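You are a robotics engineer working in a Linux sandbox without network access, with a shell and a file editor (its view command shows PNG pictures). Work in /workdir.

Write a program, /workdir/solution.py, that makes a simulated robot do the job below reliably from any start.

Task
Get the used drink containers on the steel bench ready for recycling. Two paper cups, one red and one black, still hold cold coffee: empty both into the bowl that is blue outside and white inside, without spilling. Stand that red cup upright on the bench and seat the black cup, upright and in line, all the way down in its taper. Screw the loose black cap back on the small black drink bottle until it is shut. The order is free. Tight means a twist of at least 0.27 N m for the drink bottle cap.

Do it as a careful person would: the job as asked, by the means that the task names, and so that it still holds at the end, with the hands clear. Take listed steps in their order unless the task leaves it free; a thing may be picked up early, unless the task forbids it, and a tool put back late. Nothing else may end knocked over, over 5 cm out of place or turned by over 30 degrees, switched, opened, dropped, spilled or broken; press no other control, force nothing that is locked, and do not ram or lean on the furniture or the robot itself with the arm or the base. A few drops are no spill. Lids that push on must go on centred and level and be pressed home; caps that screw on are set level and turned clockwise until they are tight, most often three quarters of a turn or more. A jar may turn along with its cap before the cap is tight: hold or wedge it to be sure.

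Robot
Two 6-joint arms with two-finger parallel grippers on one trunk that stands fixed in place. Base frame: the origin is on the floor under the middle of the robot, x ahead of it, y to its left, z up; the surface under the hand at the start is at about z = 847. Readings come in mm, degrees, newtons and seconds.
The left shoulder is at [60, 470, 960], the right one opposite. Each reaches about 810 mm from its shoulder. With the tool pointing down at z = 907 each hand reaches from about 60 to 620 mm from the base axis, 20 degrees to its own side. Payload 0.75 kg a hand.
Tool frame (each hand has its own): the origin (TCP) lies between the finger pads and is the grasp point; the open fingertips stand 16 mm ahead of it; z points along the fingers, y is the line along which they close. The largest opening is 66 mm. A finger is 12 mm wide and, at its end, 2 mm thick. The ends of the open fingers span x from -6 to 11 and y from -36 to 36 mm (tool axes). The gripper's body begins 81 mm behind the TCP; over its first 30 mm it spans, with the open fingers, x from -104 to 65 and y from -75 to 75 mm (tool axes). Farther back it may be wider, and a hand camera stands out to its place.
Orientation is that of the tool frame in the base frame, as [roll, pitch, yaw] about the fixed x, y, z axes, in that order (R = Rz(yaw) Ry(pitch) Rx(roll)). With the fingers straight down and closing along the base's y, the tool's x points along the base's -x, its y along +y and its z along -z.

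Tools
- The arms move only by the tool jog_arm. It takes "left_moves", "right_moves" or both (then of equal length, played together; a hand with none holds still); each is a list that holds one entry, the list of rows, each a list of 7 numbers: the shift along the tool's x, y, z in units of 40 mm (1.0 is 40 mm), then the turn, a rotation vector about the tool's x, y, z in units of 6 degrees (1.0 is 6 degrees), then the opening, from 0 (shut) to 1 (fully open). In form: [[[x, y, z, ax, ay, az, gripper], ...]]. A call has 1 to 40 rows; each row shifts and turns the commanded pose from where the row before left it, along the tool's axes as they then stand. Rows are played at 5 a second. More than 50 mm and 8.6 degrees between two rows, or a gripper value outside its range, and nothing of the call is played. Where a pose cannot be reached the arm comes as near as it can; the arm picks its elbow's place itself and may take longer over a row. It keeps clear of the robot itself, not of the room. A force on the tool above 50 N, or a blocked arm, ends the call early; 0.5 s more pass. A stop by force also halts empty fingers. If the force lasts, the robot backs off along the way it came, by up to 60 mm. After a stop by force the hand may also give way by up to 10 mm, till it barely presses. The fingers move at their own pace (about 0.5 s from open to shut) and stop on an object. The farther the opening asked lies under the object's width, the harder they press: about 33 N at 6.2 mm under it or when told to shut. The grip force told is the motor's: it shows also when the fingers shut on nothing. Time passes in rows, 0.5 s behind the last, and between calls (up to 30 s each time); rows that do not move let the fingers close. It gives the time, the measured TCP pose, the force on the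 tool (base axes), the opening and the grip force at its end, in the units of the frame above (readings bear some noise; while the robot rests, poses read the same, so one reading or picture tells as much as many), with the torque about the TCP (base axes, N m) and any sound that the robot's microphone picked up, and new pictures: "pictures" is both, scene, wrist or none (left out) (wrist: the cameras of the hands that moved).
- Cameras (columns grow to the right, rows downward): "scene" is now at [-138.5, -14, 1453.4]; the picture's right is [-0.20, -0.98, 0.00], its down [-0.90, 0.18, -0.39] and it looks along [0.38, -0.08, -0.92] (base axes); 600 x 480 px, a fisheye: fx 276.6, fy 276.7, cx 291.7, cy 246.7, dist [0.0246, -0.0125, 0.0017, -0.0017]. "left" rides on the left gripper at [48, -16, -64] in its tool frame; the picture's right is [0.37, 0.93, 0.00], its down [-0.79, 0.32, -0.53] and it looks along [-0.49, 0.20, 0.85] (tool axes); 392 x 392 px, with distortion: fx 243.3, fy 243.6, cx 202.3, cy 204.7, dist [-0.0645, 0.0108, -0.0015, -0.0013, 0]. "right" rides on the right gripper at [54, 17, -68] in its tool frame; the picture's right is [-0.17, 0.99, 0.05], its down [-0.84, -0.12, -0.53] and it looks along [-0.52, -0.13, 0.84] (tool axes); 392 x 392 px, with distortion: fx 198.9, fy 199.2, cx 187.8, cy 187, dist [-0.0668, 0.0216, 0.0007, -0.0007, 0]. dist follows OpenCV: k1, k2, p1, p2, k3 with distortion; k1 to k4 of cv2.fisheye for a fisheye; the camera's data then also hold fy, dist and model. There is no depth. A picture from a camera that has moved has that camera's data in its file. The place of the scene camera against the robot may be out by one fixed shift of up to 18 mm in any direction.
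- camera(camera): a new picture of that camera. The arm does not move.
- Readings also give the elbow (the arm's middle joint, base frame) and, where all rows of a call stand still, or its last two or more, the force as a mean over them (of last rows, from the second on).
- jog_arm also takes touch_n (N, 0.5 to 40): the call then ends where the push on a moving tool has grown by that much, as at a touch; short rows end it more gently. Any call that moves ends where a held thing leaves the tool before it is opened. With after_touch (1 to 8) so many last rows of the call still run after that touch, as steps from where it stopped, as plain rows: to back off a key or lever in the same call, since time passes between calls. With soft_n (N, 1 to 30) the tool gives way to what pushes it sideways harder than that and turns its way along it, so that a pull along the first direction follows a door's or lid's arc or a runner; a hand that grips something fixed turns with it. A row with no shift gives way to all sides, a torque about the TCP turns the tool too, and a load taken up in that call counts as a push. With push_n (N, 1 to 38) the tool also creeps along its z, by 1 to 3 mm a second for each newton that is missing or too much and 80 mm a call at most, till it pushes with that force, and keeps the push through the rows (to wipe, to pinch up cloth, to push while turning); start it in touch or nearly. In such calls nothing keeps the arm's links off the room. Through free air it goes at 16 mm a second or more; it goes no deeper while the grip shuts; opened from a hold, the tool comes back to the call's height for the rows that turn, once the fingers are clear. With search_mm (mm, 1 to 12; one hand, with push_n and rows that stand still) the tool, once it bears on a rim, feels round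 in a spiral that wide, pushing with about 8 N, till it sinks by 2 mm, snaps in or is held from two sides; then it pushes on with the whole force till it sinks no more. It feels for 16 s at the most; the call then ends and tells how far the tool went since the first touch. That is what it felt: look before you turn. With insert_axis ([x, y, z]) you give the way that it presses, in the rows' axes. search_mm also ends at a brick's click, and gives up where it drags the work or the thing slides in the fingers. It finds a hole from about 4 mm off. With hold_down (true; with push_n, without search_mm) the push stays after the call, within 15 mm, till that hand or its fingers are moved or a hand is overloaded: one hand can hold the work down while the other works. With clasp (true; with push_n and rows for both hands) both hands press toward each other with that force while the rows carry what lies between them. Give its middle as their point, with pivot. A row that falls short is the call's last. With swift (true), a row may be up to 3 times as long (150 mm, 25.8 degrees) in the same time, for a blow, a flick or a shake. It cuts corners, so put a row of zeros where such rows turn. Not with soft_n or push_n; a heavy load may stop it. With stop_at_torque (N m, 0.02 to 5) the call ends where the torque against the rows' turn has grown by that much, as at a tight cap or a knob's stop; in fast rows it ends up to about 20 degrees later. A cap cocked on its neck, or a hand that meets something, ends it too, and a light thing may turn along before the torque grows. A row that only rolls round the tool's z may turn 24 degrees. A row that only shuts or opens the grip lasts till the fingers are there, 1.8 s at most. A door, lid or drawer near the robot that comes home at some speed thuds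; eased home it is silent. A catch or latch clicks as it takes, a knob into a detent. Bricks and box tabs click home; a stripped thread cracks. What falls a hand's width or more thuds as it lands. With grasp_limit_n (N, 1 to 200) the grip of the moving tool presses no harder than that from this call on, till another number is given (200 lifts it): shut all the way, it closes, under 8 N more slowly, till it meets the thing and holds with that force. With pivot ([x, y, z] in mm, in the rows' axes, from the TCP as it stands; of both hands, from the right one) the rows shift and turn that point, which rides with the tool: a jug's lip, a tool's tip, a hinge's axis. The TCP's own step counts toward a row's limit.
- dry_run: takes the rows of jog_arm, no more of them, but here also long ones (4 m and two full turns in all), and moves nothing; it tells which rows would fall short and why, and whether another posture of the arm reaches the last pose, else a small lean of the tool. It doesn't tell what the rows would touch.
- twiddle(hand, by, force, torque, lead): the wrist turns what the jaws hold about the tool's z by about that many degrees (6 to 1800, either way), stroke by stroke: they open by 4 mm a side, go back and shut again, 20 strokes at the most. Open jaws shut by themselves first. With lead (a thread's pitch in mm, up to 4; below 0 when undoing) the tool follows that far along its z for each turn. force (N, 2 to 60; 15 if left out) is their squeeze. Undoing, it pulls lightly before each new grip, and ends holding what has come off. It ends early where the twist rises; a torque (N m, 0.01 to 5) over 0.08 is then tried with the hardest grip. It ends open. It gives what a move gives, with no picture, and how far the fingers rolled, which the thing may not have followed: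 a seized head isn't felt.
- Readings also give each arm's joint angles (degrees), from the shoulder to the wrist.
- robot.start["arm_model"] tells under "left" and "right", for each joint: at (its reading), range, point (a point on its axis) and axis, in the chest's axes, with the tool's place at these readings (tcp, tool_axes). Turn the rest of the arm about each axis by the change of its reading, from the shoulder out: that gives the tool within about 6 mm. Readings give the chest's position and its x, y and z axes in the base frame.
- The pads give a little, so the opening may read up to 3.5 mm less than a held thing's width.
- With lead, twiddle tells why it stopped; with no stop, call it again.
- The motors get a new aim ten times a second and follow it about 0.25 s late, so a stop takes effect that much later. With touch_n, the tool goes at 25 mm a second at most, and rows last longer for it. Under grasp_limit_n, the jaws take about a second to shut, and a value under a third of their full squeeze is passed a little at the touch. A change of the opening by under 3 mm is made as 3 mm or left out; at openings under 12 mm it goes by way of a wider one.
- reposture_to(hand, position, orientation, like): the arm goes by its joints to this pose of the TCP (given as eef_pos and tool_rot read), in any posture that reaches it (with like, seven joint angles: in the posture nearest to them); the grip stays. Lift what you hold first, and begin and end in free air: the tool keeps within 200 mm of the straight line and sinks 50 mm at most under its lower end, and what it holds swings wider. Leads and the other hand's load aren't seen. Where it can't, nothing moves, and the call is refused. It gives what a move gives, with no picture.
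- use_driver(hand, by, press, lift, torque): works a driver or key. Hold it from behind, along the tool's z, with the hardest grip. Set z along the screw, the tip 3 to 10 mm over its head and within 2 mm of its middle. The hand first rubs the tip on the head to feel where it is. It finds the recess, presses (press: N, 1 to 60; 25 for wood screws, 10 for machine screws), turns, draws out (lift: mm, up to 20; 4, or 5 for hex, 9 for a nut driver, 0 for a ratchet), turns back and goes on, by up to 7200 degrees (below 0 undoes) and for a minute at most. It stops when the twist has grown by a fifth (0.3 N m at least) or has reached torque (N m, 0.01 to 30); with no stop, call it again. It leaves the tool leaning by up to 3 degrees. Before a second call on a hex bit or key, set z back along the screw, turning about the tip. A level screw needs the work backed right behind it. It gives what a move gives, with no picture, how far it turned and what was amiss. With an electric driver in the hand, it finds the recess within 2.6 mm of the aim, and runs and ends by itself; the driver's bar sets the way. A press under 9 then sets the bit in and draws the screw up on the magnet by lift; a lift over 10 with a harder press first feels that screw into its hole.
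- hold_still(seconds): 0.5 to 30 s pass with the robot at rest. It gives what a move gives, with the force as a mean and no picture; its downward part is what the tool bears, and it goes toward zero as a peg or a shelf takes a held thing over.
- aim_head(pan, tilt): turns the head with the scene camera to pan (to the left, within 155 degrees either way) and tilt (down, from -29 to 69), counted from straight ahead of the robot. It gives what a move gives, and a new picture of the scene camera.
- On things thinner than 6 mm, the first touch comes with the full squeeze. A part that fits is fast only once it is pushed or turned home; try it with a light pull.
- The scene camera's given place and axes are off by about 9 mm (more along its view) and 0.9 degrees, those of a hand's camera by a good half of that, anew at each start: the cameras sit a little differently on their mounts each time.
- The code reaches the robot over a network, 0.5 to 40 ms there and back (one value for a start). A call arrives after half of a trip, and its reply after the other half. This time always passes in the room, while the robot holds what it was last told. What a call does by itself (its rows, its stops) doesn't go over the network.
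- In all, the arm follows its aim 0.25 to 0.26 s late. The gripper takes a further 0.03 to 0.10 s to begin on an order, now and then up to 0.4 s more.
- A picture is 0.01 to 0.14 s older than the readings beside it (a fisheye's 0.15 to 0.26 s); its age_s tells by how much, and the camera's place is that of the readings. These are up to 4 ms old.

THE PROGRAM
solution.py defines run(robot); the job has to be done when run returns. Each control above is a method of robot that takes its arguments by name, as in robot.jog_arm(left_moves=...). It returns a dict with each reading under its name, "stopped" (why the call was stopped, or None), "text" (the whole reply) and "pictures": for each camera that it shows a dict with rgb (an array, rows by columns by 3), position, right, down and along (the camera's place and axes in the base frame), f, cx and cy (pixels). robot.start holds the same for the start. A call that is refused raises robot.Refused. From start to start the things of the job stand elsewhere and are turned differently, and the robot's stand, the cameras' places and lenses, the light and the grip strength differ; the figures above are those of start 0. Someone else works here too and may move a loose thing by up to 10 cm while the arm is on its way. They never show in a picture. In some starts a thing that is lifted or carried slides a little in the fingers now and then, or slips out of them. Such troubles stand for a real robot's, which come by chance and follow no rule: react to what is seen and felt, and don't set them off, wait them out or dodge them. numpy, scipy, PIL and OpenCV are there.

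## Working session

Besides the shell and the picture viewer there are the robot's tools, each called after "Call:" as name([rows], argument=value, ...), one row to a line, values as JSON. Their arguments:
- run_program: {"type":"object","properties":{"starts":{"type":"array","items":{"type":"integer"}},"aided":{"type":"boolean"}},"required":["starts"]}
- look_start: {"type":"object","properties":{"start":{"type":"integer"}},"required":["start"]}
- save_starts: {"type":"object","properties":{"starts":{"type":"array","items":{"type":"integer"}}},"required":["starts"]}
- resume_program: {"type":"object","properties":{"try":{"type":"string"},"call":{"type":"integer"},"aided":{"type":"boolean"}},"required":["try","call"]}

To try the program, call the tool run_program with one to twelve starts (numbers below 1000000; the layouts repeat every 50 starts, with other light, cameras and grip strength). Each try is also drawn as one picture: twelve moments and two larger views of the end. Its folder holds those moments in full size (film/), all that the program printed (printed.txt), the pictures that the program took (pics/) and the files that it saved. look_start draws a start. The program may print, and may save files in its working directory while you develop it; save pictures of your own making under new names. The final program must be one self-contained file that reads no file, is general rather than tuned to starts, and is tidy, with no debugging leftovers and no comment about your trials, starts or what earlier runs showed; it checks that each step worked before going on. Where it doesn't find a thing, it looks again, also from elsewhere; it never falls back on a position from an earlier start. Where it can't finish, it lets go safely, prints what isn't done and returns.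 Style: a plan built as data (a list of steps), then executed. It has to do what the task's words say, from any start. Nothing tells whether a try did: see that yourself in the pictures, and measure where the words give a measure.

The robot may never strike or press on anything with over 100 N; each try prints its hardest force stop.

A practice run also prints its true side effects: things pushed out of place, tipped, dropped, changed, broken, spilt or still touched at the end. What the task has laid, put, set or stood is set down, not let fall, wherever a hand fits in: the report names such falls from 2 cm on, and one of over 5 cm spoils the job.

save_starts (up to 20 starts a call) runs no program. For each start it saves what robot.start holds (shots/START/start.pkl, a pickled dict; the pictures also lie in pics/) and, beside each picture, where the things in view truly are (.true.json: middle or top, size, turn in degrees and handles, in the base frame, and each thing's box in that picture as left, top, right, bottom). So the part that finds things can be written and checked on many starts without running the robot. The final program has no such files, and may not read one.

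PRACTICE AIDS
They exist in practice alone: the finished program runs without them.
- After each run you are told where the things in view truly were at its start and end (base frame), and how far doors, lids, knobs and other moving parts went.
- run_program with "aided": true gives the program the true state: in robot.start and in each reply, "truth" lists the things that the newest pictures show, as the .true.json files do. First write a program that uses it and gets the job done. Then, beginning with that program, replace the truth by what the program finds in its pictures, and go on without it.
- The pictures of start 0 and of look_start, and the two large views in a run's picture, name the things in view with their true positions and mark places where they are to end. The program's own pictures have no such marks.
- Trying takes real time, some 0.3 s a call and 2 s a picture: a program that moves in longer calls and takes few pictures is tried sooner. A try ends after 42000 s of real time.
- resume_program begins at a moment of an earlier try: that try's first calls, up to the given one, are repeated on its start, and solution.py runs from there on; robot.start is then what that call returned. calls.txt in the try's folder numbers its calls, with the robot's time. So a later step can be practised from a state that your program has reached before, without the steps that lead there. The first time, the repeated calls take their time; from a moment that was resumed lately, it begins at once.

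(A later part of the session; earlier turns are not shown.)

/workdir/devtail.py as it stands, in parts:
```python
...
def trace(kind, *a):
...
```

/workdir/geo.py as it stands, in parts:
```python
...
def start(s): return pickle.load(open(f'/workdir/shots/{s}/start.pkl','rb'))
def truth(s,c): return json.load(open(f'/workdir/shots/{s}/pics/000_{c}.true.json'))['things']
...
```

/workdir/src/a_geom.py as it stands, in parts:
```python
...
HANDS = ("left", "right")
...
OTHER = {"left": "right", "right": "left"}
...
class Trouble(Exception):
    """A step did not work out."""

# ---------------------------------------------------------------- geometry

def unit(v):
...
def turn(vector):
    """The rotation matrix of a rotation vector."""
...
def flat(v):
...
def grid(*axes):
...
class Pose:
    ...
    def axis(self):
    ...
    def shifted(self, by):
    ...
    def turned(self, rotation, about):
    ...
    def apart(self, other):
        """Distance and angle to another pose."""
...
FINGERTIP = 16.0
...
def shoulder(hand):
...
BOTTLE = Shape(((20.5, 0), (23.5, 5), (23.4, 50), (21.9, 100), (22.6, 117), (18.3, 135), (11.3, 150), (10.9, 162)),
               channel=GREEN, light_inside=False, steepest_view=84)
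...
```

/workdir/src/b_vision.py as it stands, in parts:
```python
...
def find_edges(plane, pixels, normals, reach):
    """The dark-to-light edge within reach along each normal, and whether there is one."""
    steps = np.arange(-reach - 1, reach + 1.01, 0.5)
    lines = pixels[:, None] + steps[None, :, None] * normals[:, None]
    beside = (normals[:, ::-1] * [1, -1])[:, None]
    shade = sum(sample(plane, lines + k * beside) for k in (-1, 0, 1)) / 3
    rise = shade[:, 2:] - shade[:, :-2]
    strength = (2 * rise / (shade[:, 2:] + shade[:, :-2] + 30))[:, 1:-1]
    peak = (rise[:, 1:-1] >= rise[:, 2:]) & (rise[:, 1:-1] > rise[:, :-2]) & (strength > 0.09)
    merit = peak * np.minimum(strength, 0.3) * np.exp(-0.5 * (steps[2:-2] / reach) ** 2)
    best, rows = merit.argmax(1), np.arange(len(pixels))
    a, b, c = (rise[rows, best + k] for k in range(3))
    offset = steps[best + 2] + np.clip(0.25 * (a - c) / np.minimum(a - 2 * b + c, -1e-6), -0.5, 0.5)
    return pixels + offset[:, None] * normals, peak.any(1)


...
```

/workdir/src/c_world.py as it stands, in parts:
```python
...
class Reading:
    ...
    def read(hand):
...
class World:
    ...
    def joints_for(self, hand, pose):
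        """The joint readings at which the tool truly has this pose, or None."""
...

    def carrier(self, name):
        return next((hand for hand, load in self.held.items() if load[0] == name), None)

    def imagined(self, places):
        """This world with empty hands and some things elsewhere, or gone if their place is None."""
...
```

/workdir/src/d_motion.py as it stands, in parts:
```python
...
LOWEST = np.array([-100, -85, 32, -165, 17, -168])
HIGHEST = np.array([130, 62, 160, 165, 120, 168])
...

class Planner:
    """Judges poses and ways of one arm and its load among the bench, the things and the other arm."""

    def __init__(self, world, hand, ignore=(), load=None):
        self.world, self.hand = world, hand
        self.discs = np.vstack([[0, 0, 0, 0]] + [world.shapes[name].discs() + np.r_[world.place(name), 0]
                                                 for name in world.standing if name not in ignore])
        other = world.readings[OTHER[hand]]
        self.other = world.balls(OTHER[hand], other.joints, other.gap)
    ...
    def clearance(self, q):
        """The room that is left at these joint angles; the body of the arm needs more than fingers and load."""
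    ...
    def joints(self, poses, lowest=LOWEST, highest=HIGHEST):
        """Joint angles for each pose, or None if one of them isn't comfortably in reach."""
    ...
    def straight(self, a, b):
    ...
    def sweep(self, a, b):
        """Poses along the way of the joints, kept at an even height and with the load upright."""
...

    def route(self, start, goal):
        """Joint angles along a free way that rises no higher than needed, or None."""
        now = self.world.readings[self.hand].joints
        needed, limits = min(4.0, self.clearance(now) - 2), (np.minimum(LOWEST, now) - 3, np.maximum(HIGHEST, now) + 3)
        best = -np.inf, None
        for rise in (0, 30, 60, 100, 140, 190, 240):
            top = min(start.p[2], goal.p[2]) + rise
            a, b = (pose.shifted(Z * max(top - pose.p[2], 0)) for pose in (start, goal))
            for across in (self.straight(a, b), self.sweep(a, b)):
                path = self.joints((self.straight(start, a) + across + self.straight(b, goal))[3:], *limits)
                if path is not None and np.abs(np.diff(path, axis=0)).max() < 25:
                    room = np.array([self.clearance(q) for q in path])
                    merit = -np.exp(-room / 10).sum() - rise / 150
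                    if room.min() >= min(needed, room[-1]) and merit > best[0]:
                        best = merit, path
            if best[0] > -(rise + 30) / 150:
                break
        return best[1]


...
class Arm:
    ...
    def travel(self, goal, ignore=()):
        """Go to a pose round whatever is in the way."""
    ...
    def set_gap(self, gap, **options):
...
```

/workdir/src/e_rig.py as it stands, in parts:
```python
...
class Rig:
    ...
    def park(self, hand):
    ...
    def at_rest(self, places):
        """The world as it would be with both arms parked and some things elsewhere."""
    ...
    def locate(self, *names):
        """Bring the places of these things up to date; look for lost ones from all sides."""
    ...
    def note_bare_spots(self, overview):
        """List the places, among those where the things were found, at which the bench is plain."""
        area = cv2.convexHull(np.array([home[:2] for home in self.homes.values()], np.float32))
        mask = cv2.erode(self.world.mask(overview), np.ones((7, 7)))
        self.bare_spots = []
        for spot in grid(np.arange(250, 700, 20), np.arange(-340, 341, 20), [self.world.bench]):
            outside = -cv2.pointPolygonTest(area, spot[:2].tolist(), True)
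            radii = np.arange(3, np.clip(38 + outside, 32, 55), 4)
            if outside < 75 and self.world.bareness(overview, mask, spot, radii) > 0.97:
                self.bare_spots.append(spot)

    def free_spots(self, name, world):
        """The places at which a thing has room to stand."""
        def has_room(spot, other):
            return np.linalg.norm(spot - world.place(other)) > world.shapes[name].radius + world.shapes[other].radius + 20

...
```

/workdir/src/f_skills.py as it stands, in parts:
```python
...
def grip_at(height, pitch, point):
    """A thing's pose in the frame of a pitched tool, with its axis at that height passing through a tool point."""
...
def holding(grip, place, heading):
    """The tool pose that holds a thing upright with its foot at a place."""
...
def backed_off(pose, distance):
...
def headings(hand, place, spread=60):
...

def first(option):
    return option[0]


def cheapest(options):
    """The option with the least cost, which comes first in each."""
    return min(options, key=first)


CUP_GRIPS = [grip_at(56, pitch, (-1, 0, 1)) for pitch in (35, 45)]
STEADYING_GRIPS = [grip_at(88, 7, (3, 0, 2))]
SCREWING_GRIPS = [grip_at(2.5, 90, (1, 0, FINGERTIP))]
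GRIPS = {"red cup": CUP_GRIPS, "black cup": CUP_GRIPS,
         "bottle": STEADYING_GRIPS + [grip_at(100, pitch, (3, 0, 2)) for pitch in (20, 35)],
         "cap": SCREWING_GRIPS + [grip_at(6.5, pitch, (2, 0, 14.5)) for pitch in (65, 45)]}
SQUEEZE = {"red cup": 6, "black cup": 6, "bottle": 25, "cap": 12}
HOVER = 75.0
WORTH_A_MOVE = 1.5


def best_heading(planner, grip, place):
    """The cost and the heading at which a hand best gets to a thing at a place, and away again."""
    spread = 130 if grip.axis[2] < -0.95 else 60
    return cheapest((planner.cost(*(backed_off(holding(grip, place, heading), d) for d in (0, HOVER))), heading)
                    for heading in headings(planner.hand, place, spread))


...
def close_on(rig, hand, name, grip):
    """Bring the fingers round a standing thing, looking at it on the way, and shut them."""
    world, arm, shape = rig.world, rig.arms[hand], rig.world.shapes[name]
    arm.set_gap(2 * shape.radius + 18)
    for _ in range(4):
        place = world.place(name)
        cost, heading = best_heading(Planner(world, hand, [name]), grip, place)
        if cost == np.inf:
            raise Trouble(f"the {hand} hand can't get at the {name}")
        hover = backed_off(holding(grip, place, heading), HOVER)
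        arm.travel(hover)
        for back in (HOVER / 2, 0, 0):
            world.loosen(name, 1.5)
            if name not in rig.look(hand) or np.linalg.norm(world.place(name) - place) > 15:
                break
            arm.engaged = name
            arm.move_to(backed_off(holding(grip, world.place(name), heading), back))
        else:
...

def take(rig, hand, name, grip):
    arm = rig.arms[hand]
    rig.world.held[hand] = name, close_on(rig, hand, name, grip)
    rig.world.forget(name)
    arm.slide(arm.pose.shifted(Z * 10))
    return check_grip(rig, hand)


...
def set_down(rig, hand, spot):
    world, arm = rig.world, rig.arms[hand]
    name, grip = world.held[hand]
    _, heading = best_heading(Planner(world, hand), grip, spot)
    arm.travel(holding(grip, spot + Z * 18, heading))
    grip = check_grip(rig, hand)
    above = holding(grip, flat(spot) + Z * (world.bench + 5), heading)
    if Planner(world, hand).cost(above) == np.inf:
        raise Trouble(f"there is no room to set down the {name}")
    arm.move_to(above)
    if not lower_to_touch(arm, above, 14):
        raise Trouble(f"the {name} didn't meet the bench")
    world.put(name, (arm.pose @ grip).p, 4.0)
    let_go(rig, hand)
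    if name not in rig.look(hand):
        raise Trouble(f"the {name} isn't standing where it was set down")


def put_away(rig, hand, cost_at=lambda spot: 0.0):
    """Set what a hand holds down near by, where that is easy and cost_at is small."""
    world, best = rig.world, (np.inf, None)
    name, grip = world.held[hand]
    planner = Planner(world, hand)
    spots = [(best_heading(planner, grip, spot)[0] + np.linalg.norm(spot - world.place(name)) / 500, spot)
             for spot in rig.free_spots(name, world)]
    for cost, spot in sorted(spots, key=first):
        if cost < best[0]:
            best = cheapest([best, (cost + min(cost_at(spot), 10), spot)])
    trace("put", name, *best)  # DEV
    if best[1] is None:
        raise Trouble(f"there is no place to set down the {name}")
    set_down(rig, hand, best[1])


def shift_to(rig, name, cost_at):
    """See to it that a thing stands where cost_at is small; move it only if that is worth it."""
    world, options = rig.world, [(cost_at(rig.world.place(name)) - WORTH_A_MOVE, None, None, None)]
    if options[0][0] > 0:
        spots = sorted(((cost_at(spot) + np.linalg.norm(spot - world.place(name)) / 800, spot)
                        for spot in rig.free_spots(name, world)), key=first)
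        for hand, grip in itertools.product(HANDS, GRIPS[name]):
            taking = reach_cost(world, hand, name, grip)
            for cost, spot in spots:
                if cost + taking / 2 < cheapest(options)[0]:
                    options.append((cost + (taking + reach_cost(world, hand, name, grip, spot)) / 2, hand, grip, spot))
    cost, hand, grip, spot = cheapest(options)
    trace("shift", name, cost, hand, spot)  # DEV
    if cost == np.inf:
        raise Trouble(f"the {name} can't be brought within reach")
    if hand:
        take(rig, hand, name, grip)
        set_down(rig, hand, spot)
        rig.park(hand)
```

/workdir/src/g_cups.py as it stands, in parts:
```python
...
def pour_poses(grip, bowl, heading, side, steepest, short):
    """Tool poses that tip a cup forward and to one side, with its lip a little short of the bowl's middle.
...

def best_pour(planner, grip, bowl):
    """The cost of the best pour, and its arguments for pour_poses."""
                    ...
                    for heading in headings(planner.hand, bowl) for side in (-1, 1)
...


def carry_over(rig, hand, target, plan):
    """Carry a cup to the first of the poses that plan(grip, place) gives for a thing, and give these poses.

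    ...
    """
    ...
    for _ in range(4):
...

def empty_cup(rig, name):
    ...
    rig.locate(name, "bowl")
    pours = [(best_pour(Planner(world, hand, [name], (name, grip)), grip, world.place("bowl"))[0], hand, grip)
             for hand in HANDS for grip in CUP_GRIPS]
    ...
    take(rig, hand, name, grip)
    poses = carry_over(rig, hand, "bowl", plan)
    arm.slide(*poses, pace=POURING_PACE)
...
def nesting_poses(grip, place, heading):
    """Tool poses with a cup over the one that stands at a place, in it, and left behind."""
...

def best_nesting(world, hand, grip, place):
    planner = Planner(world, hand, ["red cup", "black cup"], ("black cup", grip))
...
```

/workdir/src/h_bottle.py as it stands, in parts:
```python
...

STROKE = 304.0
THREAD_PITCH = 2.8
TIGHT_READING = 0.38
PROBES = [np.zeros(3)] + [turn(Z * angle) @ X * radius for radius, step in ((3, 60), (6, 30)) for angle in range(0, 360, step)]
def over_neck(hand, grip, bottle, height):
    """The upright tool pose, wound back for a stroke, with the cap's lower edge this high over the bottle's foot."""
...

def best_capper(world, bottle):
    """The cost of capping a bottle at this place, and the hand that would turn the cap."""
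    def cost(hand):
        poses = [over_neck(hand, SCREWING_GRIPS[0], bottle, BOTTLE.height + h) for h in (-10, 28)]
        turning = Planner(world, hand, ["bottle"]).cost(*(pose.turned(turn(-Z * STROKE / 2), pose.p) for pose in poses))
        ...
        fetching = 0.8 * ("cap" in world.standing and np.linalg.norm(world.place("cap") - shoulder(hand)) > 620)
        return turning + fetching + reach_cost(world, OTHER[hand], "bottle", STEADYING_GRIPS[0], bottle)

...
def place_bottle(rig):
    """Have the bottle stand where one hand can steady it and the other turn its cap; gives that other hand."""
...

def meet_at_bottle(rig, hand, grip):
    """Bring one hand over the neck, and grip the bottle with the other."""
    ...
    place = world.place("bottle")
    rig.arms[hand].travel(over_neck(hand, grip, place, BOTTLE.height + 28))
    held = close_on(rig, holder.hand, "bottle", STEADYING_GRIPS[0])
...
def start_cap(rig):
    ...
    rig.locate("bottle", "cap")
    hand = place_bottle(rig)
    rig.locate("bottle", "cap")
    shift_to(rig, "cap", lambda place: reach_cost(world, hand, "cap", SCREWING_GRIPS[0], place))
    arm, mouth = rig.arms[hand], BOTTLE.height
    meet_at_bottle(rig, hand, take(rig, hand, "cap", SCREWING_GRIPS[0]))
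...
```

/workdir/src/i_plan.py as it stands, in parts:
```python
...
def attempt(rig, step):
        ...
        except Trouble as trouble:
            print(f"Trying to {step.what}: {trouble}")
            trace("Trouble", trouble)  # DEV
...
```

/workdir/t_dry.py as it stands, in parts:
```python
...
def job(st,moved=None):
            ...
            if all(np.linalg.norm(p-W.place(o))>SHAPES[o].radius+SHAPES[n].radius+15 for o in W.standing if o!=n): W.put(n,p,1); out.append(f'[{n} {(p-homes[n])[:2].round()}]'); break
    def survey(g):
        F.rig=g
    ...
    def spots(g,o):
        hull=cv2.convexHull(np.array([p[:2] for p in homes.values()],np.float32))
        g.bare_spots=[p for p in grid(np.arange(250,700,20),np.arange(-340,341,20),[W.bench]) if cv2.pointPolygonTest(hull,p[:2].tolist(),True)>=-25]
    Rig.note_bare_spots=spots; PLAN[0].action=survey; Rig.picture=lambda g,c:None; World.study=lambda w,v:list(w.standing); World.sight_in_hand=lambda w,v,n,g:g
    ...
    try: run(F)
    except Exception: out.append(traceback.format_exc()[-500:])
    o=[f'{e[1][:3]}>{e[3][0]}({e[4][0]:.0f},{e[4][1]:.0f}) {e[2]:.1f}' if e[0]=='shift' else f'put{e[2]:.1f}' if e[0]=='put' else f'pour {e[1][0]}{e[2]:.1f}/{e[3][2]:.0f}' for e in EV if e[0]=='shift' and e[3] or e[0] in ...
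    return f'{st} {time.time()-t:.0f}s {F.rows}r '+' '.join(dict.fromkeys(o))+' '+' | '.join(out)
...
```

```bash
cd /workdir; timeout 570 python3 t_dry.py | sed 's/Trying to //g; s/there is //g; s/the //g' | cut -c1-260
```

```text
0 12s 1286r pour l0.7/58 put0.2 bot>r(330,-80) 1.6 put0.3 bot>r(330,-80) 1.4 set cap on bottle: no free way for right arm
1 9s 1123r pour r1.5/50 put0.2 bot>r(370,-60) 2.0 
2 7s 712r pour l1.6/50 put0.4 bot>r(430,-160) 1.6 set cap on bottle: no free way for right arm | Not done: set cap on bottle; tighten cap
3 9s 1292r pour l0.7/58 put0.3 pour l0.8/58 bot>r(290,100) 1.8 cap>r(430,60) 2.4 
4 11s 1189r pour r1.6/50 put0.6 pour l0.9/58 bot>r(310,-40) 1.5 
5 9s 814r pour r1.3/58 put0.5 pour l3.4/36 bot>r(430,140) 3.1 put0.1 set cap on bottle: no free way for right arm | Not done: set cap on bottle; tighten cap
6 9s 1019r pour l0.8/58 put0.2 
7 8s 1271r pour r2.4/43 put0.3 pour l2.4/43 bot>r(350,140) 2.2 cap>r(370,60) 2.9 
8 7s 642r pour l1.6/50 put0.4 pour l1.7/50 set cap on bottle: cap can't be brought within reach | Not done: set cap on bottle; tighten cap
9 9s 821r pour l1.9/43 put0.3 bot>r(410,160) 3.9 cap>l(510,180) 2.7 put1.2 set cap on bottle: no free way for left arm | While clearing hands: no free way for left arm | Traceback (most recent call last):
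  File "/workdir/t_dry.py", line 43, in job
    try: run(F)
         ~~~^^^
  File "<string>", line 1566, in run
  File "<string>", line 1554, in attempt
  File "<string>", line 1442, in start_cap
  File "<string>", line 984, in locate
  File "<string>", line 668, in find
  File "<string>", line 655, in candidates
  File "<string>", line 573, in mask
  File "<string>", line 527, in camera
AttributeError: 'NoneType' object has no attribute 'camera'

10 8s 1179r pour r1.5/50 put0.3 bot>r(350,-80) 1.3 
11 9s 1127r pour l0.8/58 put0.4 pour l0.7/58 bot>l(370,140) 1.3 
12 10s 1252r pour l0.8/58 put0.3 bot>r(330,-80) 1.4 cap>r(430,-140) 0.7 
13 11s 1210r pour r1.1/58 put0.2 bot>r(330,80) 2.2 cap>r(390,20) 2.8 put1.6 put1.4 set cap on bottle: no free way for left arm | Not done: set cap on bottle; tighten cap
14 7s 735r pour r2.6/43 put0.2 bot>r(410,120) 2.6 set cap on bottle: cap can't be brought within reach | Not done: set cap on bottle; tighten cap
15 9s 808r pour l0.9/58 put0.6 bot>r(350,80) 2.3 set cap on bottle: cap can't be brought within reach | Not done: set cap on bottle; tighten cap
16 9s 1181r pour l1.6/50 put0.4 bot>r(390,-120) 1.3 cap>r(490,-180) 1.1 
17 8s 1128r pour l1.1/58 put0.4 bot>r(370,-80) 2.1 
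18 9s 1280r pour l1.2/58 put0.2 pour l1.3/50 bot>r(370,-120) 1.0 cap>r(450,-200) 0.5 
19 9s 883r pour r0.9/58 put0.1 pour r0.8/58 bot>r(350,80) 2.1 cap>r(330,-20) 2.6 set cap on bottle: no free way for left arm | Not done: set cap on bottle; tighten cap
20 11s 1182r pour l0.9/58 put0.3 bot>r(350,-140) 1.0 
21 11s 865r pour r1.7/50 put0.3 pour l3.2/43 bot>r(430,140) 3.1 put0.1 set cap on bottle: no free way for right arm | Not done: set cap on bottle; tighten cap
22 12s 1236r pour l0.9/58 put0.4 bot>r(290,-120) 1.2 cap>r(410,-160) 0.8 
23 10s 1266r pour l1.0/58 put0.2 pour l0.9/58 bot>r(370,-140) 1.1 cap>r(450,-220) 0.6 
24 9s 1034r pour l1.0/58 put0.5 pour l0.9/58 bot>r(370,80) 2.4 cap>r(430,40) 4.4 put3.0 set cap on bottle: no free way for left arm | While clearing hands: no room to set down cap | Traceback (most recent call last):
  File "/workdir/t_dry.py", line 43, in job
    try: run(F)
         ~~~^^^
  File "<string>", line 1566, in run
  File "<string>", line 1554, in attempt
  File "<string>", line 1442, in start_cap
  File "<string>", line 984, in locate
  File "<string>", line 668, in find
  File "<string>", line 655, in candidates
  File "<string>", line 573, in mask
  File "<string>", line 527, in camera
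AttributeError: 'NoneType' object has no attribute 'camera'

25 9s 1226r pour l1.2/58 put0.4 pour l1.3/58 bot>r(390,-100) 1.4 cap>r(470,-180) 0.7 
26 8s 1137r pour l1.7/50 put0.3 bot>r(390,-160) 1.2 
27 9s 1248r pour l0.9/58 put0.2 bot>r(350,-120) 1.0 cap>r(450,-140) 1.2 
28 10s 1170r pour l1.0/58 put0.4 pour l0.9/58 bot>r(310,-140) 1.0 
29 9s 1239r pour l1.2/58 put0.3 pour l1.3/50 bot>r(350,-80) 1.9 cap>r(410,-180) 0.6 
30 9s 1247r pour l1.0/58 put0.2 pour l0.9/58 bot>r(370,-100) 1.2 cap>r(450,-200) 0.9 
31 8s 1268r pour l1.6/50 put0.2 bot>r(390,-80) 1.6 cap>r(450,-180) 1.0 
32 10s 1198r pour r1.2/58 put0.3 pour l1.6/50 bot>r(350,-120) 1.3 cap>r(410,-240) 0.9 
33 10s 1234r pour l0.9/58 put0.3 bot>r(370,-120) 1.1 cap>r(450,-200) 0.7 
34 10s 1133r pour l1.0/58 put0.5 bot>r(350,-140) 1.0 
35 10s 1204r pour r0.7/58 put0.2 pour l1.4/50 bot>r(330,-120) 1.1 cap>r(430,-180) 1.1 
36 11s 1243r pour r0.8/58 put0.1 pour r0.7/58 bot>r(370,-100) 1.3 cap>r(470,-300) 0.9 
37 10s 800r pour l0.8/58 put0.5 bot>r(350,140) 2.2 set cap on bottle: cap can't be brought within reach | Not done: set cap on bottle; tighten cap
38 9s 791r pour l2.3/43 put0.3 bot>r(310,100) 2.3 set cap on bottle: cap can't be brought within reach | Not done: set cap on bottle; tighten cap
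39 10s 1262r pour l0.8/58 put0.2 pour l0.9/58 bot>r(350,-60) 1.9 cap>r(410,-160) 0.6 
```

```bash
cd /workdir && python3 - <<'E'
def sub(f,a,b):
    s=open(f).read(); assert s.count(a)==1,(f,a,s.count(a)); open(f,'w').write(s.replace(a,b))
def between(f,a,b,new):
    s=open(f).read(); i=s.index(a); j=s.index(b,i) if b else len(s); open(f,'w').write(s[:i]+new+s[j:])
open('ed.py','w').write('''def sub(f,a,b):
    f=name(f); s=open(f).read(); assert s.count(a)==1,(f,a,s.count(a)); open(f,'w').write(s.replace(a,b))
def between(f,a,b,new):
    f=name(f); s=open(f).read(); i=s.index(a); j=s.index(b,i+1) if b else len(s); open(f,'w').write(s[:i]+new+s[j:])
def name(f):
    import glob
    return glob.glob(f'/workdir/src/{f}_*')[0] if len(f)==1 else f
''')
from ed import *
between('d','    def route(','# ------','''    def raised(self, pose, height):
        """A pose lifted to a height, and drawn in toward the shoulder if the arm is too short for that."""
        rise = max(height - pose.p[2], 0)
        pose = pose.shifted(Z * rise)
        return pose if self.joints([pose]) is not None else pose.shifted(unit(flat(shoulder(self.hand) - pose.p)) * rise / 2)

    def crossings(self, a, b):
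        """Ways between two poses: straight, as the joints swing, and bowed to either side."""
        line, aside = self.straight(a, b), unit(np.cross(Z, b.p - a.p))
        bulges = np.sin(np.linspace(0, np.pi, len(line)))
        return [line, self.sweep(a, b)] + [[pose.shifted(aside * width * bulge) for pose, bulge in zip(line, bulges)]
                                           for width in (-90, 90) if a.apart(b)[0] > 120]

    def route(self, start, goal):
        """Joint angles along a free way that rises no higher than needed, or None."""
        now = self.world.joints_for(self.hand, start)
        if now is None:
            return None
        needed, limits = min(4.0, self.clearance(now) - 2), (np.minimum(LOWEST, now) - 3, np.maximum(HIGHEST, now) + 3)
        low, high = sorted((start.p[2], goal.p[2]))
        best = np.inf, None
        for rise in sorted((0, 30, 60, 100, 140, 190, 240, high - low)):
            if best[0] < rise / 150:
                break
            a, b = self.raised(start, low + rise), self.raised(goal, low + rise)
            for detour, across in enumerate(self.crossings(a, b)):
                path = self.joints((self.straight(start, a) + across + self.straight(b, goal))[3:], *limits)
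                if path is not None and np.abs(np.diff(path, axis=0)).max() < 25:
                    room = np.array([self.clearance(q) for q in path])
                    if room.min() >= min(needed, room[-1]):
                        best = cheapest([best, (np.exp(-room / 10).sum() + rise / 150 + detour / 20, path)])
        return best[1]


''')
between('f','def first(option)','CUP_GRIPS','')
sub('d','''class Planner:''','''def first(option):
    return option[0]


def cheapest(options):
    """The option with the least cost, which comes first in each."""
    return min(options, key=first)


def cheapest_refined(options, refine):
    """The cheapest refine(option), tried in the order of the rough costs for as long as these leave hope."""
    best = np.inf, None
    for option in sorted(options, key=first):
        if option[0] >= best[0] - 0.1:
            break
        best = cheapest([best, refine(*option)])
    return best


class Planner:''')
between('f','def best_heading','        hover = backed_off','''def ways_to(planner, grip, place):
    """The cost of each heading at which a hand might get to a thing at a place, and away again."""
    spread = 130 if grip.axis[2] < -0.95 else 60
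    return [(planner.cost(*(backed_off(holding(grip, place, heading), d) for d in (0, HOVER))), heading)
            for heading in headings(planner.hand, place, spread)]


def reach_cost(world, hand, name, grip, place=None):
    return cheapest(ways_to(Planner(world, hand, [name]), grip, world.place(name) if place is None else place))[0]


def best_taking(world, hand, name, grip, onward=None):
    """The cost and the heading for taking a thing, such that it can be carried on to a tool pose."""
    place, laden = world.place(name), Planner(world, hand, [name], (name, grip))

    def carried_on(cost, heading):
        stuck = onward and laden.route(holding(grip, place + Z * LIFT, heading), onward) is None
        return np.inf if stuck else cost, heading

    return cheapest_refined(ways_to(Planner(world, hand, [name]), grip, place), carried_on)


def best_reached(arm, options, pose_for):
    """The cost and the choice of the cheapest option to whose pose an arm has a free way."""
    planner = Planner(arm.world, arm.hand)
    return cheapest_refined(options, lambda cost, choice: (
        np.inf if planner.route(arm.pose, pose_for(choice)) is None else cost, choice))


def close_on(rig, hand, name, grip, onward=None):
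    """Bring the fingers round a standing thing, looking at it on the way, and shut them."""
    world, arm, shape = rig.world, rig.arms[hand], rig.world.shapes[name]
    arm.set_gap(2 * shape.radius + 18)
    for _ in range(4):
        place = world.place(name)
        cost, heading = best_taking(world, hand, name, grip, onward)
        if cost == np.inf:
            raise Trouble(f"the {hand} hand can't get at the {name}")
''')
sub('f','HOVER = 75.0\n','HOVER, LIFT = 75.0, 12.0\n')
sub('f','def take(rig, hand, name, grip):','def take(rig, hand, name, grip, onward=None):')
sub('f','name, close_on(rig, hand, name, grip)','name, close_on(rig, hand, name, grip, onward)')
sub('f','arm.pose.shifted(Z * 10)','arm.pose.shifted(Z * LIFT)')
sub('f','''    _, heading = best_heading(Planner(world, hand), grip, spot)
    arm.travel(holding(grip, spot + Z * 18, heading))
''','''    hovering = functools.partial(holding, grip, spot + Z * (LIFT + 6))
    cost, heading = best_reached(arm, ways_to(Planner(world, hand), grip, spot), hovering)
    if cost == np.inf:
        raise Trouble(f"the {name} can't be carried to its place")
    arm.travel(hovering(heading))
''')
between('f','def put_away',None,'''def put_away(rig, hand, cost_at=lambda spot: 0.0):
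    """Set what a hand holds down near by, where that is easy and cost_at is small."""
    world, planner = rig.world, Planner(rig.world, hand)
    name, grip = world.held[hand]

    def judged(_, cost, ways, spot):
        carrying, _ = best_reached(rig.arms[hand], ways, functools.partial(holding, grip, spot + Z * (LIFT + 6)))
        return cost + carrying + min(cost_at(spot), 20), spot

    spots = [(np.linalg.norm(spot - world.place(name)) / 800, ways_to(planner, grip, spot), spot)
             for spot in rig.free_spots(name, world)]
    cost, spot = cheapest_refined([(cost + cheapest(ways)[0], cost, ways, spot) for cost, ways, spot in spots], judged)
    trace("put", name, cost, spot)  # DEV
    if cost == np.inf:
        raise Trouble(f"there is no place to set down the {name}")
    set_down(rig, hand, spot)


@dataclass
class Shift:
    """Where a thing is to stand, and how it gets there if it has to be moved."""
    name: str
    spot: np.ndarray
    hand: str = None
    grip: Pose = None
    onward: Pose = None


def plan_shift(rig, world, name, cost_at, hindrance=lambda spot: 0.0):
    """The cost and the shift that have a thing stand where cost_at and hindrance are small.

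    hindrance takes longer to work out, and is least with the thing gone: at the spot None.
    """
    place, least = world.place(name), hindrance(None)
    hindrance_at = functools.cache(lambda *spot: hindrance(np.array(spot)) - least)

    def judged(cost, shift):
        if shift.hand and hindrance_at(*shift.spot) < np.inf:
            cost += (best_taking(world, shift.hand, name, shift.grip, shift.onward)[0]
                     - reach_cost(world, shift.hand, name, shift.grip)) / 2
        return cost + hindrance_at(*shift.spot), shift

    staying = cheapest_refined([(cost_at(place) + least, Shift(name, place))], judged)
    if staying[0] <= least + WORTH_A_MOVE:
        return staying
    spots = [(cost_at(spot) + least + WORTH_A_MOVE + np.linalg.norm(spot - place) / 800, spot)
             for spot in rig.free_spots(name, world)]
    options = []
    for hand, grip in itertools.product(HANDS, GRIPS[name]):
        taking, planner = reach_cost(world, hand, name, grip), Planner(world, hand, [name])
        for cost, spot in spots:
            if cost + taking / 2 < staying[0]:
                ways = ways_to(planner, grip, spot)
                for putting, heading in (cheapest(ways[:6]), cheapest(ways[6:])):
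                    shift = Shift(name, spot, hand, grip, holding(grip, spot + Z * (LIFT + 6), heading))
                    options.append((cost + (taking + putting) / 2, shift))
    return cheapest([staying, cheapest_refined([option for option in options if option[0] < staying[0]], judged)])


def carry_out(rig, cost, shift):
    trace("shift", cost, *([shift.name, shift.hand, shift.spot] if shift else [0, 0]))  # DEV
    if cost == np.inf:
        raise Trouble("the things can't be brought within reach")
    if shift.hand:
        take(rig, shift.hand, shift.name, shift.grip, shift.onward)
        set_down(rig, shift.hand, shift.spot)
        rig.park(shift.hand)
''')
between('g','def best_pour','def carry_over','''def ways_to_pour(planner, grip, bowl):
    """The cost of each manner of pouring, and its arguments for pour_poses."""
    return [(planner.cost(*pour_poses(grip, bowl, heading, side, *style)[::2]) + extra, (heading, side, *style))
            for heading in headings(planner.hand, bowl) for side in (-1, 1)
            for *style, extra in ((58, 3, 0), (50, 10, 0.25), (43, 17, 0.7), (36, 26, 1.8))]


def best_pours(world, name):
    """For each hand and grip that can empty a cup: the cost, the hand, the grip and the tool's poses."""
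    bowl, pours = world.place("bowl"), []
    for hand, grip in itertools.product(HANDS, CUP_GRIPS):
        cost, manner = cheapest(ways_to_pour(Planner(world, hand, [name], (name, grip)), grip, bowl))
        if cost < np.inf:
            pours.append((cost, hand, grip, pour_poses(grip, bowl, *manner)))
    if not pours:
        raise Trouble("no hand can pour into the bowl")
    return pours


''')
between('g','    pours = [(best_pour(Planner(world, hand, [name]','    poses = carry_over','''    pours = best_pours(world, name)

    def best_pourer(place):
        return cheapest((cost - cheapest(pours)[0] + reach_cost(world, hand, name, grip, place), hand, grip, poses[0])
                        for cost, hand, grip, poses in pours)

    def plan(grip, bowl):
        cost, manner = best_reached(arm, ways_to_pour(Planner(world, hand), grip, bowl),
                                    lambda manner: pour_poses(grip, bowl, *manner)[0])
        if cost == np.inf:
            raise Trouble(f"the {hand} hand can't pour into the bowl")
        trace("pour", hand, cost, np.array(manner))  # DEV
        return pour_poses(grip, bowl, *manner)

    carry_out(rig, *plan_shift(rig, world, name, lambda place: best_pourer(place)[0]))
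    _, hand, grip, onward = best_pourer(world.place(name))
    arm = rig.arms[hand]
    take(rig, hand, name, grip, onward)
''')
between('g','def best_nesting','    arm = rig.arms[hand]\n    over','''def ways_to_nest(world, hand, grip, place):
    planner = Planner(world, hand, ["red cup", "black cup"], ("black cup", grip))
    return [(planner.cost(*nesting_poses(grip, place, heading)), heading) for heading in headings(hand, place)]


def stand_red_cup(rig):
    """Stand the red cup where the black one can be put into it, and out of the way of the work that follows."""
    hand = rig.world.carrier("red cup")
    if not hand:
        return rig.locate("red cup")
    resting, cleared = rig.at_rest({}), rig.at_rest({"black cup": None})
    _, pourer, grip, pour = cheapest((cost + min(reach_cost(resting, side, "black cup", grip), WORTH_A_MOVE), side, grip, poses)
                                     for cost, side, grip, poses in best_pours(cleared, "black cup"))
    _, capping = plan_capping(rig, cleared)

    def hindrance(spot):
        then, later = resting.imagined({"red cup": spot}), cleared.imagined({"red cup": spot})
        costs = [reach_cost(then, pourer, "black cup", grip), Planner(later, pourer, (), ("black cup", grip)).cost(*pour[::4])]
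        return np.minimum(costs + (capping.costs(later) if capping else []), 6).sum()

    least = hindrance(None)
    put_away(rig, hand, lambda spot: min(cheapest(ways_to_nest(cleared, pourer, grip, spot))[0], 4) + hindrance(spot) - least)
    rig.park(hand)


def nest_cups(rig):
    """Lower the black cup into the red one until the taper stops it."""
    world = rig.world

    def best_nester(place):
        return cheapest((cost + cheapest(ways_to_nest(world, hand, grip, place))[0], hand, grip) for cost, hand, grip in takes)

    def plan(grip, place):
        cost, heading = best_reached(arm, ways_to_nest(world, hand, grip, place),
                                     lambda heading: nesting_poses(grip, place, heading)[0])
        if cost == np.inf:
            raise Trouble(f"the {hand} hand can't get over the red cup")
        return nesting_poses(grip, place, heading)

    hand = world.carrier("black cup")
    if not hand:
        rig.locate("red cup", "black cup")
        takes = [(reach_cost(world, hand, "black cup", grip), hand, grip) for hand in HANDS for grip in CUP_GRIPS]
        carry_out(rig, *plan_shift(rig, world, "red cup", lambda place: best_nester(place)[0]))
        _, hand, grip = best_nester(world.place("red cup"))
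        take(rig, hand, "black cup", grip)
''')
between('h','def best_capper','def meet_at_bottle','''def capping_cost(world, hand, bottle):
    """The cost for a hand to turn the cap on a bottle at this place, while the other steadies it."""
    poses = [over_neck(hand, SCREWING_GRIP, bottle, BOTTLE.height + height) for height in (-10, OVER_MOUTH)]
    turning = Planner(world, hand, ["bottle"]).cost(*(pose.turned(turn(-Z * STROKE / 2), pose.p) for pose in poses))
    if turning == np.inf:
        return turning
    return turning + cheapest(ways_to(Planner(world, OTHER[hand], ["bottle", "cap"]), STEADYING_GRIP, bottle))[0]


@dataclass
class Capping:
    """The hand that turns the cap, and where bottle and cap are to stand before that."""
    hand: str
    bottle: Shift
    cap: Shift

    def costs(self, world):
        costs = [capping_cost(world, self.hand, self.bottle.spot)]
        for shift in (self.bottle, self.cap):
            costs.append(0 if world.has_room(shift.name, shift.spot) else np.inf)
            if shift.hand:
                costs += [reach_cost(world, shift.hand, shift.name, shift.grip, place) for place in (None, shift.spot)]
            world = world.imagined({shift.name: shift.spot})
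        return costs + [reach_cost(world, self.hand, "cap", SCREWING_GRIP)]


def plan_cap_shift(rig, world, hand):
    return plan_shift(rig, world, "cap", functools.partial(reach_cost, world, hand, "cap", SCREWING_GRIP))


def plan_capping(rig, world):
    def plan(_, hand):
        cost, bottle = plan_shift(rig, world, "bottle", functools.partial(capping_cost, world, hand),
                                  lambda spot: plan_cap_shift(rig, world.imagined({"bottle": spot}), hand)[0])
        return cost, bottle and Capping(hand, bottle, plan_cap_shift(rig, world.imagined({"bottle": bottle.spot}), hand)[1])

    return cheapest_refined([(plan_cap_shift(rig, world.imagined({"bottle": None}), hand)[0]
                              + plan_shift(rig, world, "bottle", functools.partial(capping_cost, world, hand))[0], hand)
                             for hand in HANDS], plan)


''')
between('h','    hand = place_bottle(rig)\n    rig.locate','    arm, mouth','''    cost, capping = plan_capping(rig, world)
    carry_out(rig, cost, capping and capping.bottle)
    hand = capping.hand
    rig.locate("bottle", "cap")
    carry_out(rig, *plan_cap_shift(rig, world, hand))
''')
sub('h','''        hand = place_bottle(rig)
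''','''        cost, shift, hand = cheapest((*plan_shift(rig, world, "bottle", functools.partial(capping_cost, world, hand)), hand)
                                     for hand in HANDS)
        carry_out(rig, cost, shift)
''')
s=open(name('h')).read().replace('SCREWING_GRIPS[0]','SCREWING_GRIP').replace('STEADYING_GRIPS[0]','STEADYING_GRIP').replace('height + 28','height + OVER_MOUTH').replace('STROKE = 304.0\n','STROKE = 304.0\nOVER_MOUTH = 22.0\n'); open(name('h'),'w').write(s)
sub('f','STEADYING_GRIPS = [grip_at(88, 7, (3, 0, 2))]','STEADYING_GRIP = grip_at(88, 7, (3, 0, 2))')
sub('f','SCREWING_GRIPS = [grip_at(2.5, 90, (1, 0, FINGERTIP))]','SCREWING_GRIP = grip_at(2.5, 90, (1, 0, FINGERTIP))')
sub('f','STEADYING_GRIPS + [','[STEADYING_GRIP] + ['); sub('f','SCREWING_GRIPS + [','[SCREWING_GRIP] + [')
between('e','        def has_room','    def survey','''        return [spot for spot in [world.place(name)] + self.bare_spots if world.has_room(name, spot)]

''')
sub('c','''    def carrier(''','''    def has_room(self, name, spot):
        return all(np.linalg.norm(flat(spot - self.place(other))) > self.shapes[name].radius + self.shapes[other].radius + 20
                   for other in self.standing if other != name)

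    def carrier(''')
sub('e','np.arange(250, 700, 20), np.arange(-340, 341, 20)','np.arange(250, 700, 25), np.arange(-350, 351, 25)')
sub('t_dry.py','''        g.bare_spots=[p for p in grid(np.arange(250,700,20),np.arange(-340,341,20),[W.bench]) if cv2.pointPolygonTest(hull,p[:2].tolist(),True)>=-25]''',
'''        B=[t for t in geo.truth(st,'scene') if 'bench' in t['name']][0]; Rb=turn(Z*B['yaw']); loc=lambda p:(p-B['top'])@Rb; back=max(loc(homes[n])[1]*np.sign(Rb[0,1]) for n in ('bowl','bottle'))
        g.bare_spots=[p for p in grid(np.arange(250,700,25),np.arange(-350,351,25),[W.bench]) if cv2.pointPolygonTest(hull,p[:2].tolist(),True)>=-70 and (np.abs(loc(p)[:2])<np.array(B['size'])/2-55).all() and loc(p)[1]*np.sign(Rb[0,1])<back]''')
sub('t_dry.py',"""f'{e[1][:3]}>{e[3][0]}({e[4][0]:.0f},{e[4][1]:.0f}) {e[2]:.1f}'""","""f'{e[2][:3]}>{e[3][0]}({e[4][0]:.0f},{e[4][1]:.0f}) {e[1]:.1f}'""")
sub('t_dry.py',"traceback.format_exc()[-500:]","traceback.format_exc()[-200:].replace(chr(10),' ')")
E
timeout 570 python3 t_dry.py | sed 's/Trying to //g; s/there is //g; s/the //g' | cut -c1-300
```

```text
0 40s 1222r pour l0.7/58 put0.2 bot>r(325,-75) 3.5 
1 21s 1050r pour r1.5/50 put0.2 bot>r(350,-125) 2.8 
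2 18s 1047r pour l1.6/50 put1.0 bot>r(400,-175) 4.4 
3 39s 1232r pour l0.7/58 put0.4 pour l0.8/58 bot>r(325,-50) 3.1 
4 33s 1182r pour r1.6/50 put0.8 pour l0.9/58 bot>r(325,-125) 3.0 
5 36s 1233r pour r1.3/58 put0.4 bla>l(400,-100) 2.3 bot>r(400,-100) 3.9 
6 23s 1030r pour l0.8/58 put0.2 
7 33s 1215r pour r2.4/43 put0.3 pour l2.4/43 bot>r(375,-100) 5.3 cap>r(450,-175) 2.5 
8 27s 1274r pour l1.6/50 put0.8 pour l1.7/50 bot>r(425,175) 7.7 cap>r(450,75) 3.8 
9 22s 1262r pour l1.9/43 put0.4 bot>r(425,175) 8.0 cap>r(450,75) 3.5 
10 24s 1145r pour r1.5/50 put0.5 bot>r(325,-100) 2.8 
11 22s 1149r pour l0.8/58 put0.3 pour l0.7/58 bot>l(350,150) 4.4 
12 52s 1113r pour l0.8/58 put0.3 bot>r(450,-175) 4.0 
13 37s 1113r pour r1.1/58 put0.4 bot>r(325,-75) 3.1 
14 16s 1105r pour r2.6/43 put0.3 bot>r(375,-100) 2.8 
15 25s 1146r pour l0.9/58 put0.5 bot>r(350,-200) 3.3 
16 35s 1144r pour l1.6/50 put0.3 bot>r(350,-100) 3.0 
17 54s 1177r pour l1.1/58 put0.9 bot>r(300,-75) 2.8 
18 29s 1199r pour l1.2/58 put0.2 pour l1.3/50 bot>r(350,-75) 2.7 
19 26s 1110r pour r0.9/58 put0.6 pour r0.8/58 bot>r(325,-100) 3.2 
20 31s 1187r pour l0.9/58 put0.3 bot>r(350,-125) 2.8 
21 35s 1140r pour r1.7/50 put0.4 pour l3.2/43 bot>r(375,-75) 3.4 
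22 82s 1091r pour l0.9/58 put0.3 bot>r(375,-200) 3.8 
23 23s 1202r pour l1.0/58 put0.2 pour l0.9/58 bot>r(350,-100) 2.7 
24 43s 1214r pour l1.0/58 put0.7 pour l0.9/58 bot>r(325,-50) 2.9 
25 27s 1088r pour l1.2/58 put0.4 pour l1.3/58 bot>r(425,-200) 4.5 
26 20s 1097r pour l1.7/50 put0.3 bot>r(375,-125) 2.6 
27 34s 1181r pour l0.9/58 put0.2 bot>r(325,-75) 2.9 
28 23s 1176r pour l1.0/58 put0.3 pour l0.9/58 bot>r(300,-125) 2.5 
29 44s 1170r pour l1.2/58 put0.3 pour l1.3/50 bot>r(300,-75) 2.7 
30 37s 1207r pour l1.0/58 put0.2 pour l0.9/58 bot>r(325,-75) 2.8 
31 41s 1158r pour l1.6/50 put0.2 bot>r(350,-50) 3.4 
32 46s 1146r pour r1.2/58 put0.3 pour l1.6/50 bot>r(325,-100) 2.8 
```

```bash
cd /workdir; python3 build.py dev
```

```text
1737 lines
```

Call:
run_program(starts=[1,8,27], aided=true)

```text
start 1: the program ran to its end; ended at 650 s after 473 calls; force stops 0; side effects: litter bottle/cap tipped; litter bottle/cap on the floor; picture: runs/016_start1/film.png
truly, at the start (base frame, mm): used paper cup middle [411.0, -175.0, 876.0], turned -163.0 degrees; used bowl middle [578.0, -50.0, 881.0], turned -165.0 degrees; steel bench top top [612.0, 367.0, 847.0], turned -84.0 degrees; used paper cup middle [319.0, 200.0, 876.0], turned 97.0 degrees; empty drink bottle middle [544.0, -228.0, 928.0], turned -96.0 degrees; drink bottle cap middle [422.0, -254.0, 853.0], turned -54.0 degrees; pump bottle of dish soap pump middle [671.0, 601.0, 1006.0], slid to -0.0 (shut 0.0, open 13.0); used fork middle [490.0, 279.0, 858.0], turned -53.0 degrees; lid middle [668.0, 695.0, 1057.0], turned -84.0 degrees
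truly, at the end (base frame, mm): used paper cup middle [408.0, -171.0, 876.0], turned -158.0 degrees; used bowl middle [578.0, -50.0, 881.0], turned -165.0 degrees; steel bench top top [612.0, 367.0, 847.0], turned -84.0 degrees; used paper cup middle [408.0, -171.0, 904.0], turned 24.0 degrees; empty drink bottle middle [364.0, -105.0, 928.0], turned 179.0 degrees; used fork middle [490.0, 279.0, 858.0], turned -53.0 degrees; pump bottle of dish soap pump middle [671.0, 601.0, 1006.0], slid to -0.0 (shut 0.0, open 13.0); lid middle [668.0, 695.0, 1057.0], turned -84.0 degrees
truly, parts that move: pump bottle of dish soap pump slides from 0 (shut) to 13 (open) mm: -0 at the start, -0 to -0 on the way, -0 at the end; steel bench drawer slides from 0 (shut) to 605 (open) mm: 0 at the start, 0 to 0 on the way, 0 at the end
Trying to stand the red cup on the bench: the red cup didn't meet the bench
Trying to tighten the cap: the fingers missed the cap
Trying to tighten the cap: the fingers missed the cap
Trying to tighten the cap: the fingers missed the cap
Not done: tighten the cap

start 8: the program ran to its end; ended at 640 s after 390 calls; force stops 0; side effects: litter bottle broken; picture: runs/016_start8/film.png
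truly, at the start (base frame, mm): used paper cup middle [434.0, -6.0, 886.0], turned 177.0 degrees; used bowl middle [588.0, 49.0, 890.0], turned -69.0 degrees; steel bench top top [706.0, 490.0, 856.0], turned -84.0 degrees; used paper cup middle [403.0, 159.0, 886.0], turned -34.0 degrees; empty drink bottle middle [459.0, -149.0, 937.0], turned 67.0 degrees; drink bottle cap middle [537.0, -120.0, 862.0], turned -72.0 degrees
truly, at the end (base frame, mm): used paper cup middle [518.0, 144.0, 886.0], turned 104.0 degrees; used bowl middle [588.0, 49.0, 890.0], turned -69.0 degrees; steel bench top top [706.0, 490.0, 856.0], turned -84.0 degrees; used paper cup middle [518.0, 144.0, 913.0], turned -8.0 degrees; empty drink bottle middle [416.0, 97.0, 937.0], turned 161.0 degrees; drink bottle cap middle [416.0, 97.0, 1016.0], turned 175.0 degrees; used fork middle [525.0, 314.0, 867.0], turned -48.0 degrees
truly, parts that move: steel bench drawer slides from 0 (shut) to 605 (open) mm: 0 at the start, 0 to 0 on the way, 0 at the end
Trying to set the cap on the bottle: the cap slipped out of the left hand
Trying to set the cap on the bottle: the things can't be brought within reach
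Trying to set the cap on the bottle: the cap is nowhere to be seen
Not done: set the cap on the bottle; tighten the cap

start 27: the program ran to its end; ended at 531 s after 312 calls; force stops 0; side effects: litter bottle broken; picture: runs/016_start27/film.png
truly, at the start (base frame, mm): used paper cup middle [321.0, 31.0, 875.0], turned -158.0 degrees; used bowl middle [476.0, 28.0, 880.0], turned -7.0 degrees; steel bench top top [635.0, 426.0, 846.0], turned -90.0 degrees; used paper cup middle [340.0, 132.0, 875.0], turned -178.0 degrees; empty drink bottle middle [452.0, -119.0, 927.0], turned 166.0 degrees; drink bottle cap middle [385.0, -168.0, 852.0], turned -129.0 degrees; used fork middle [461.0, 322.0, 857.0], turned -123.0 degrees; used teaspoon middle [548.0, 274.0, 853.0], turned -111.0 degrees
truly, at the end (base frame, mm): used paper cup middle [324.0, 27.0, 875.0], turned -156.0 degrees; used bowl middle [476.0, 28.0, 880.0], turned -7.0 degrees; steel bench top top [635.0, 426.0, 846.0], turned -90.0 degrees; used paper cup middle [324.0, 27.0, 902.0], turned -77.0 degrees; empty drink bottle middle [316.0, -86.0, 927.0], turned -178.0 degrees; used fork middle [461.0, 322.0, 857.0], turned -123.0 degrees; drink bottle cap middle [316.0, -86.0, 1005.0], turned -50.0 degrees; used teaspoon middle [548.0, 274.0, 853.0], turned -111.0 degrees
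truly, parts that move: steel bench drawer slides from 0 (shut) to 605 (open) mm: 0 at the start, 0 to 0 on the way, 0 at the end
Trying to set the cap on the bottle: the cap sits askew in the fingers
All steps are done.
```

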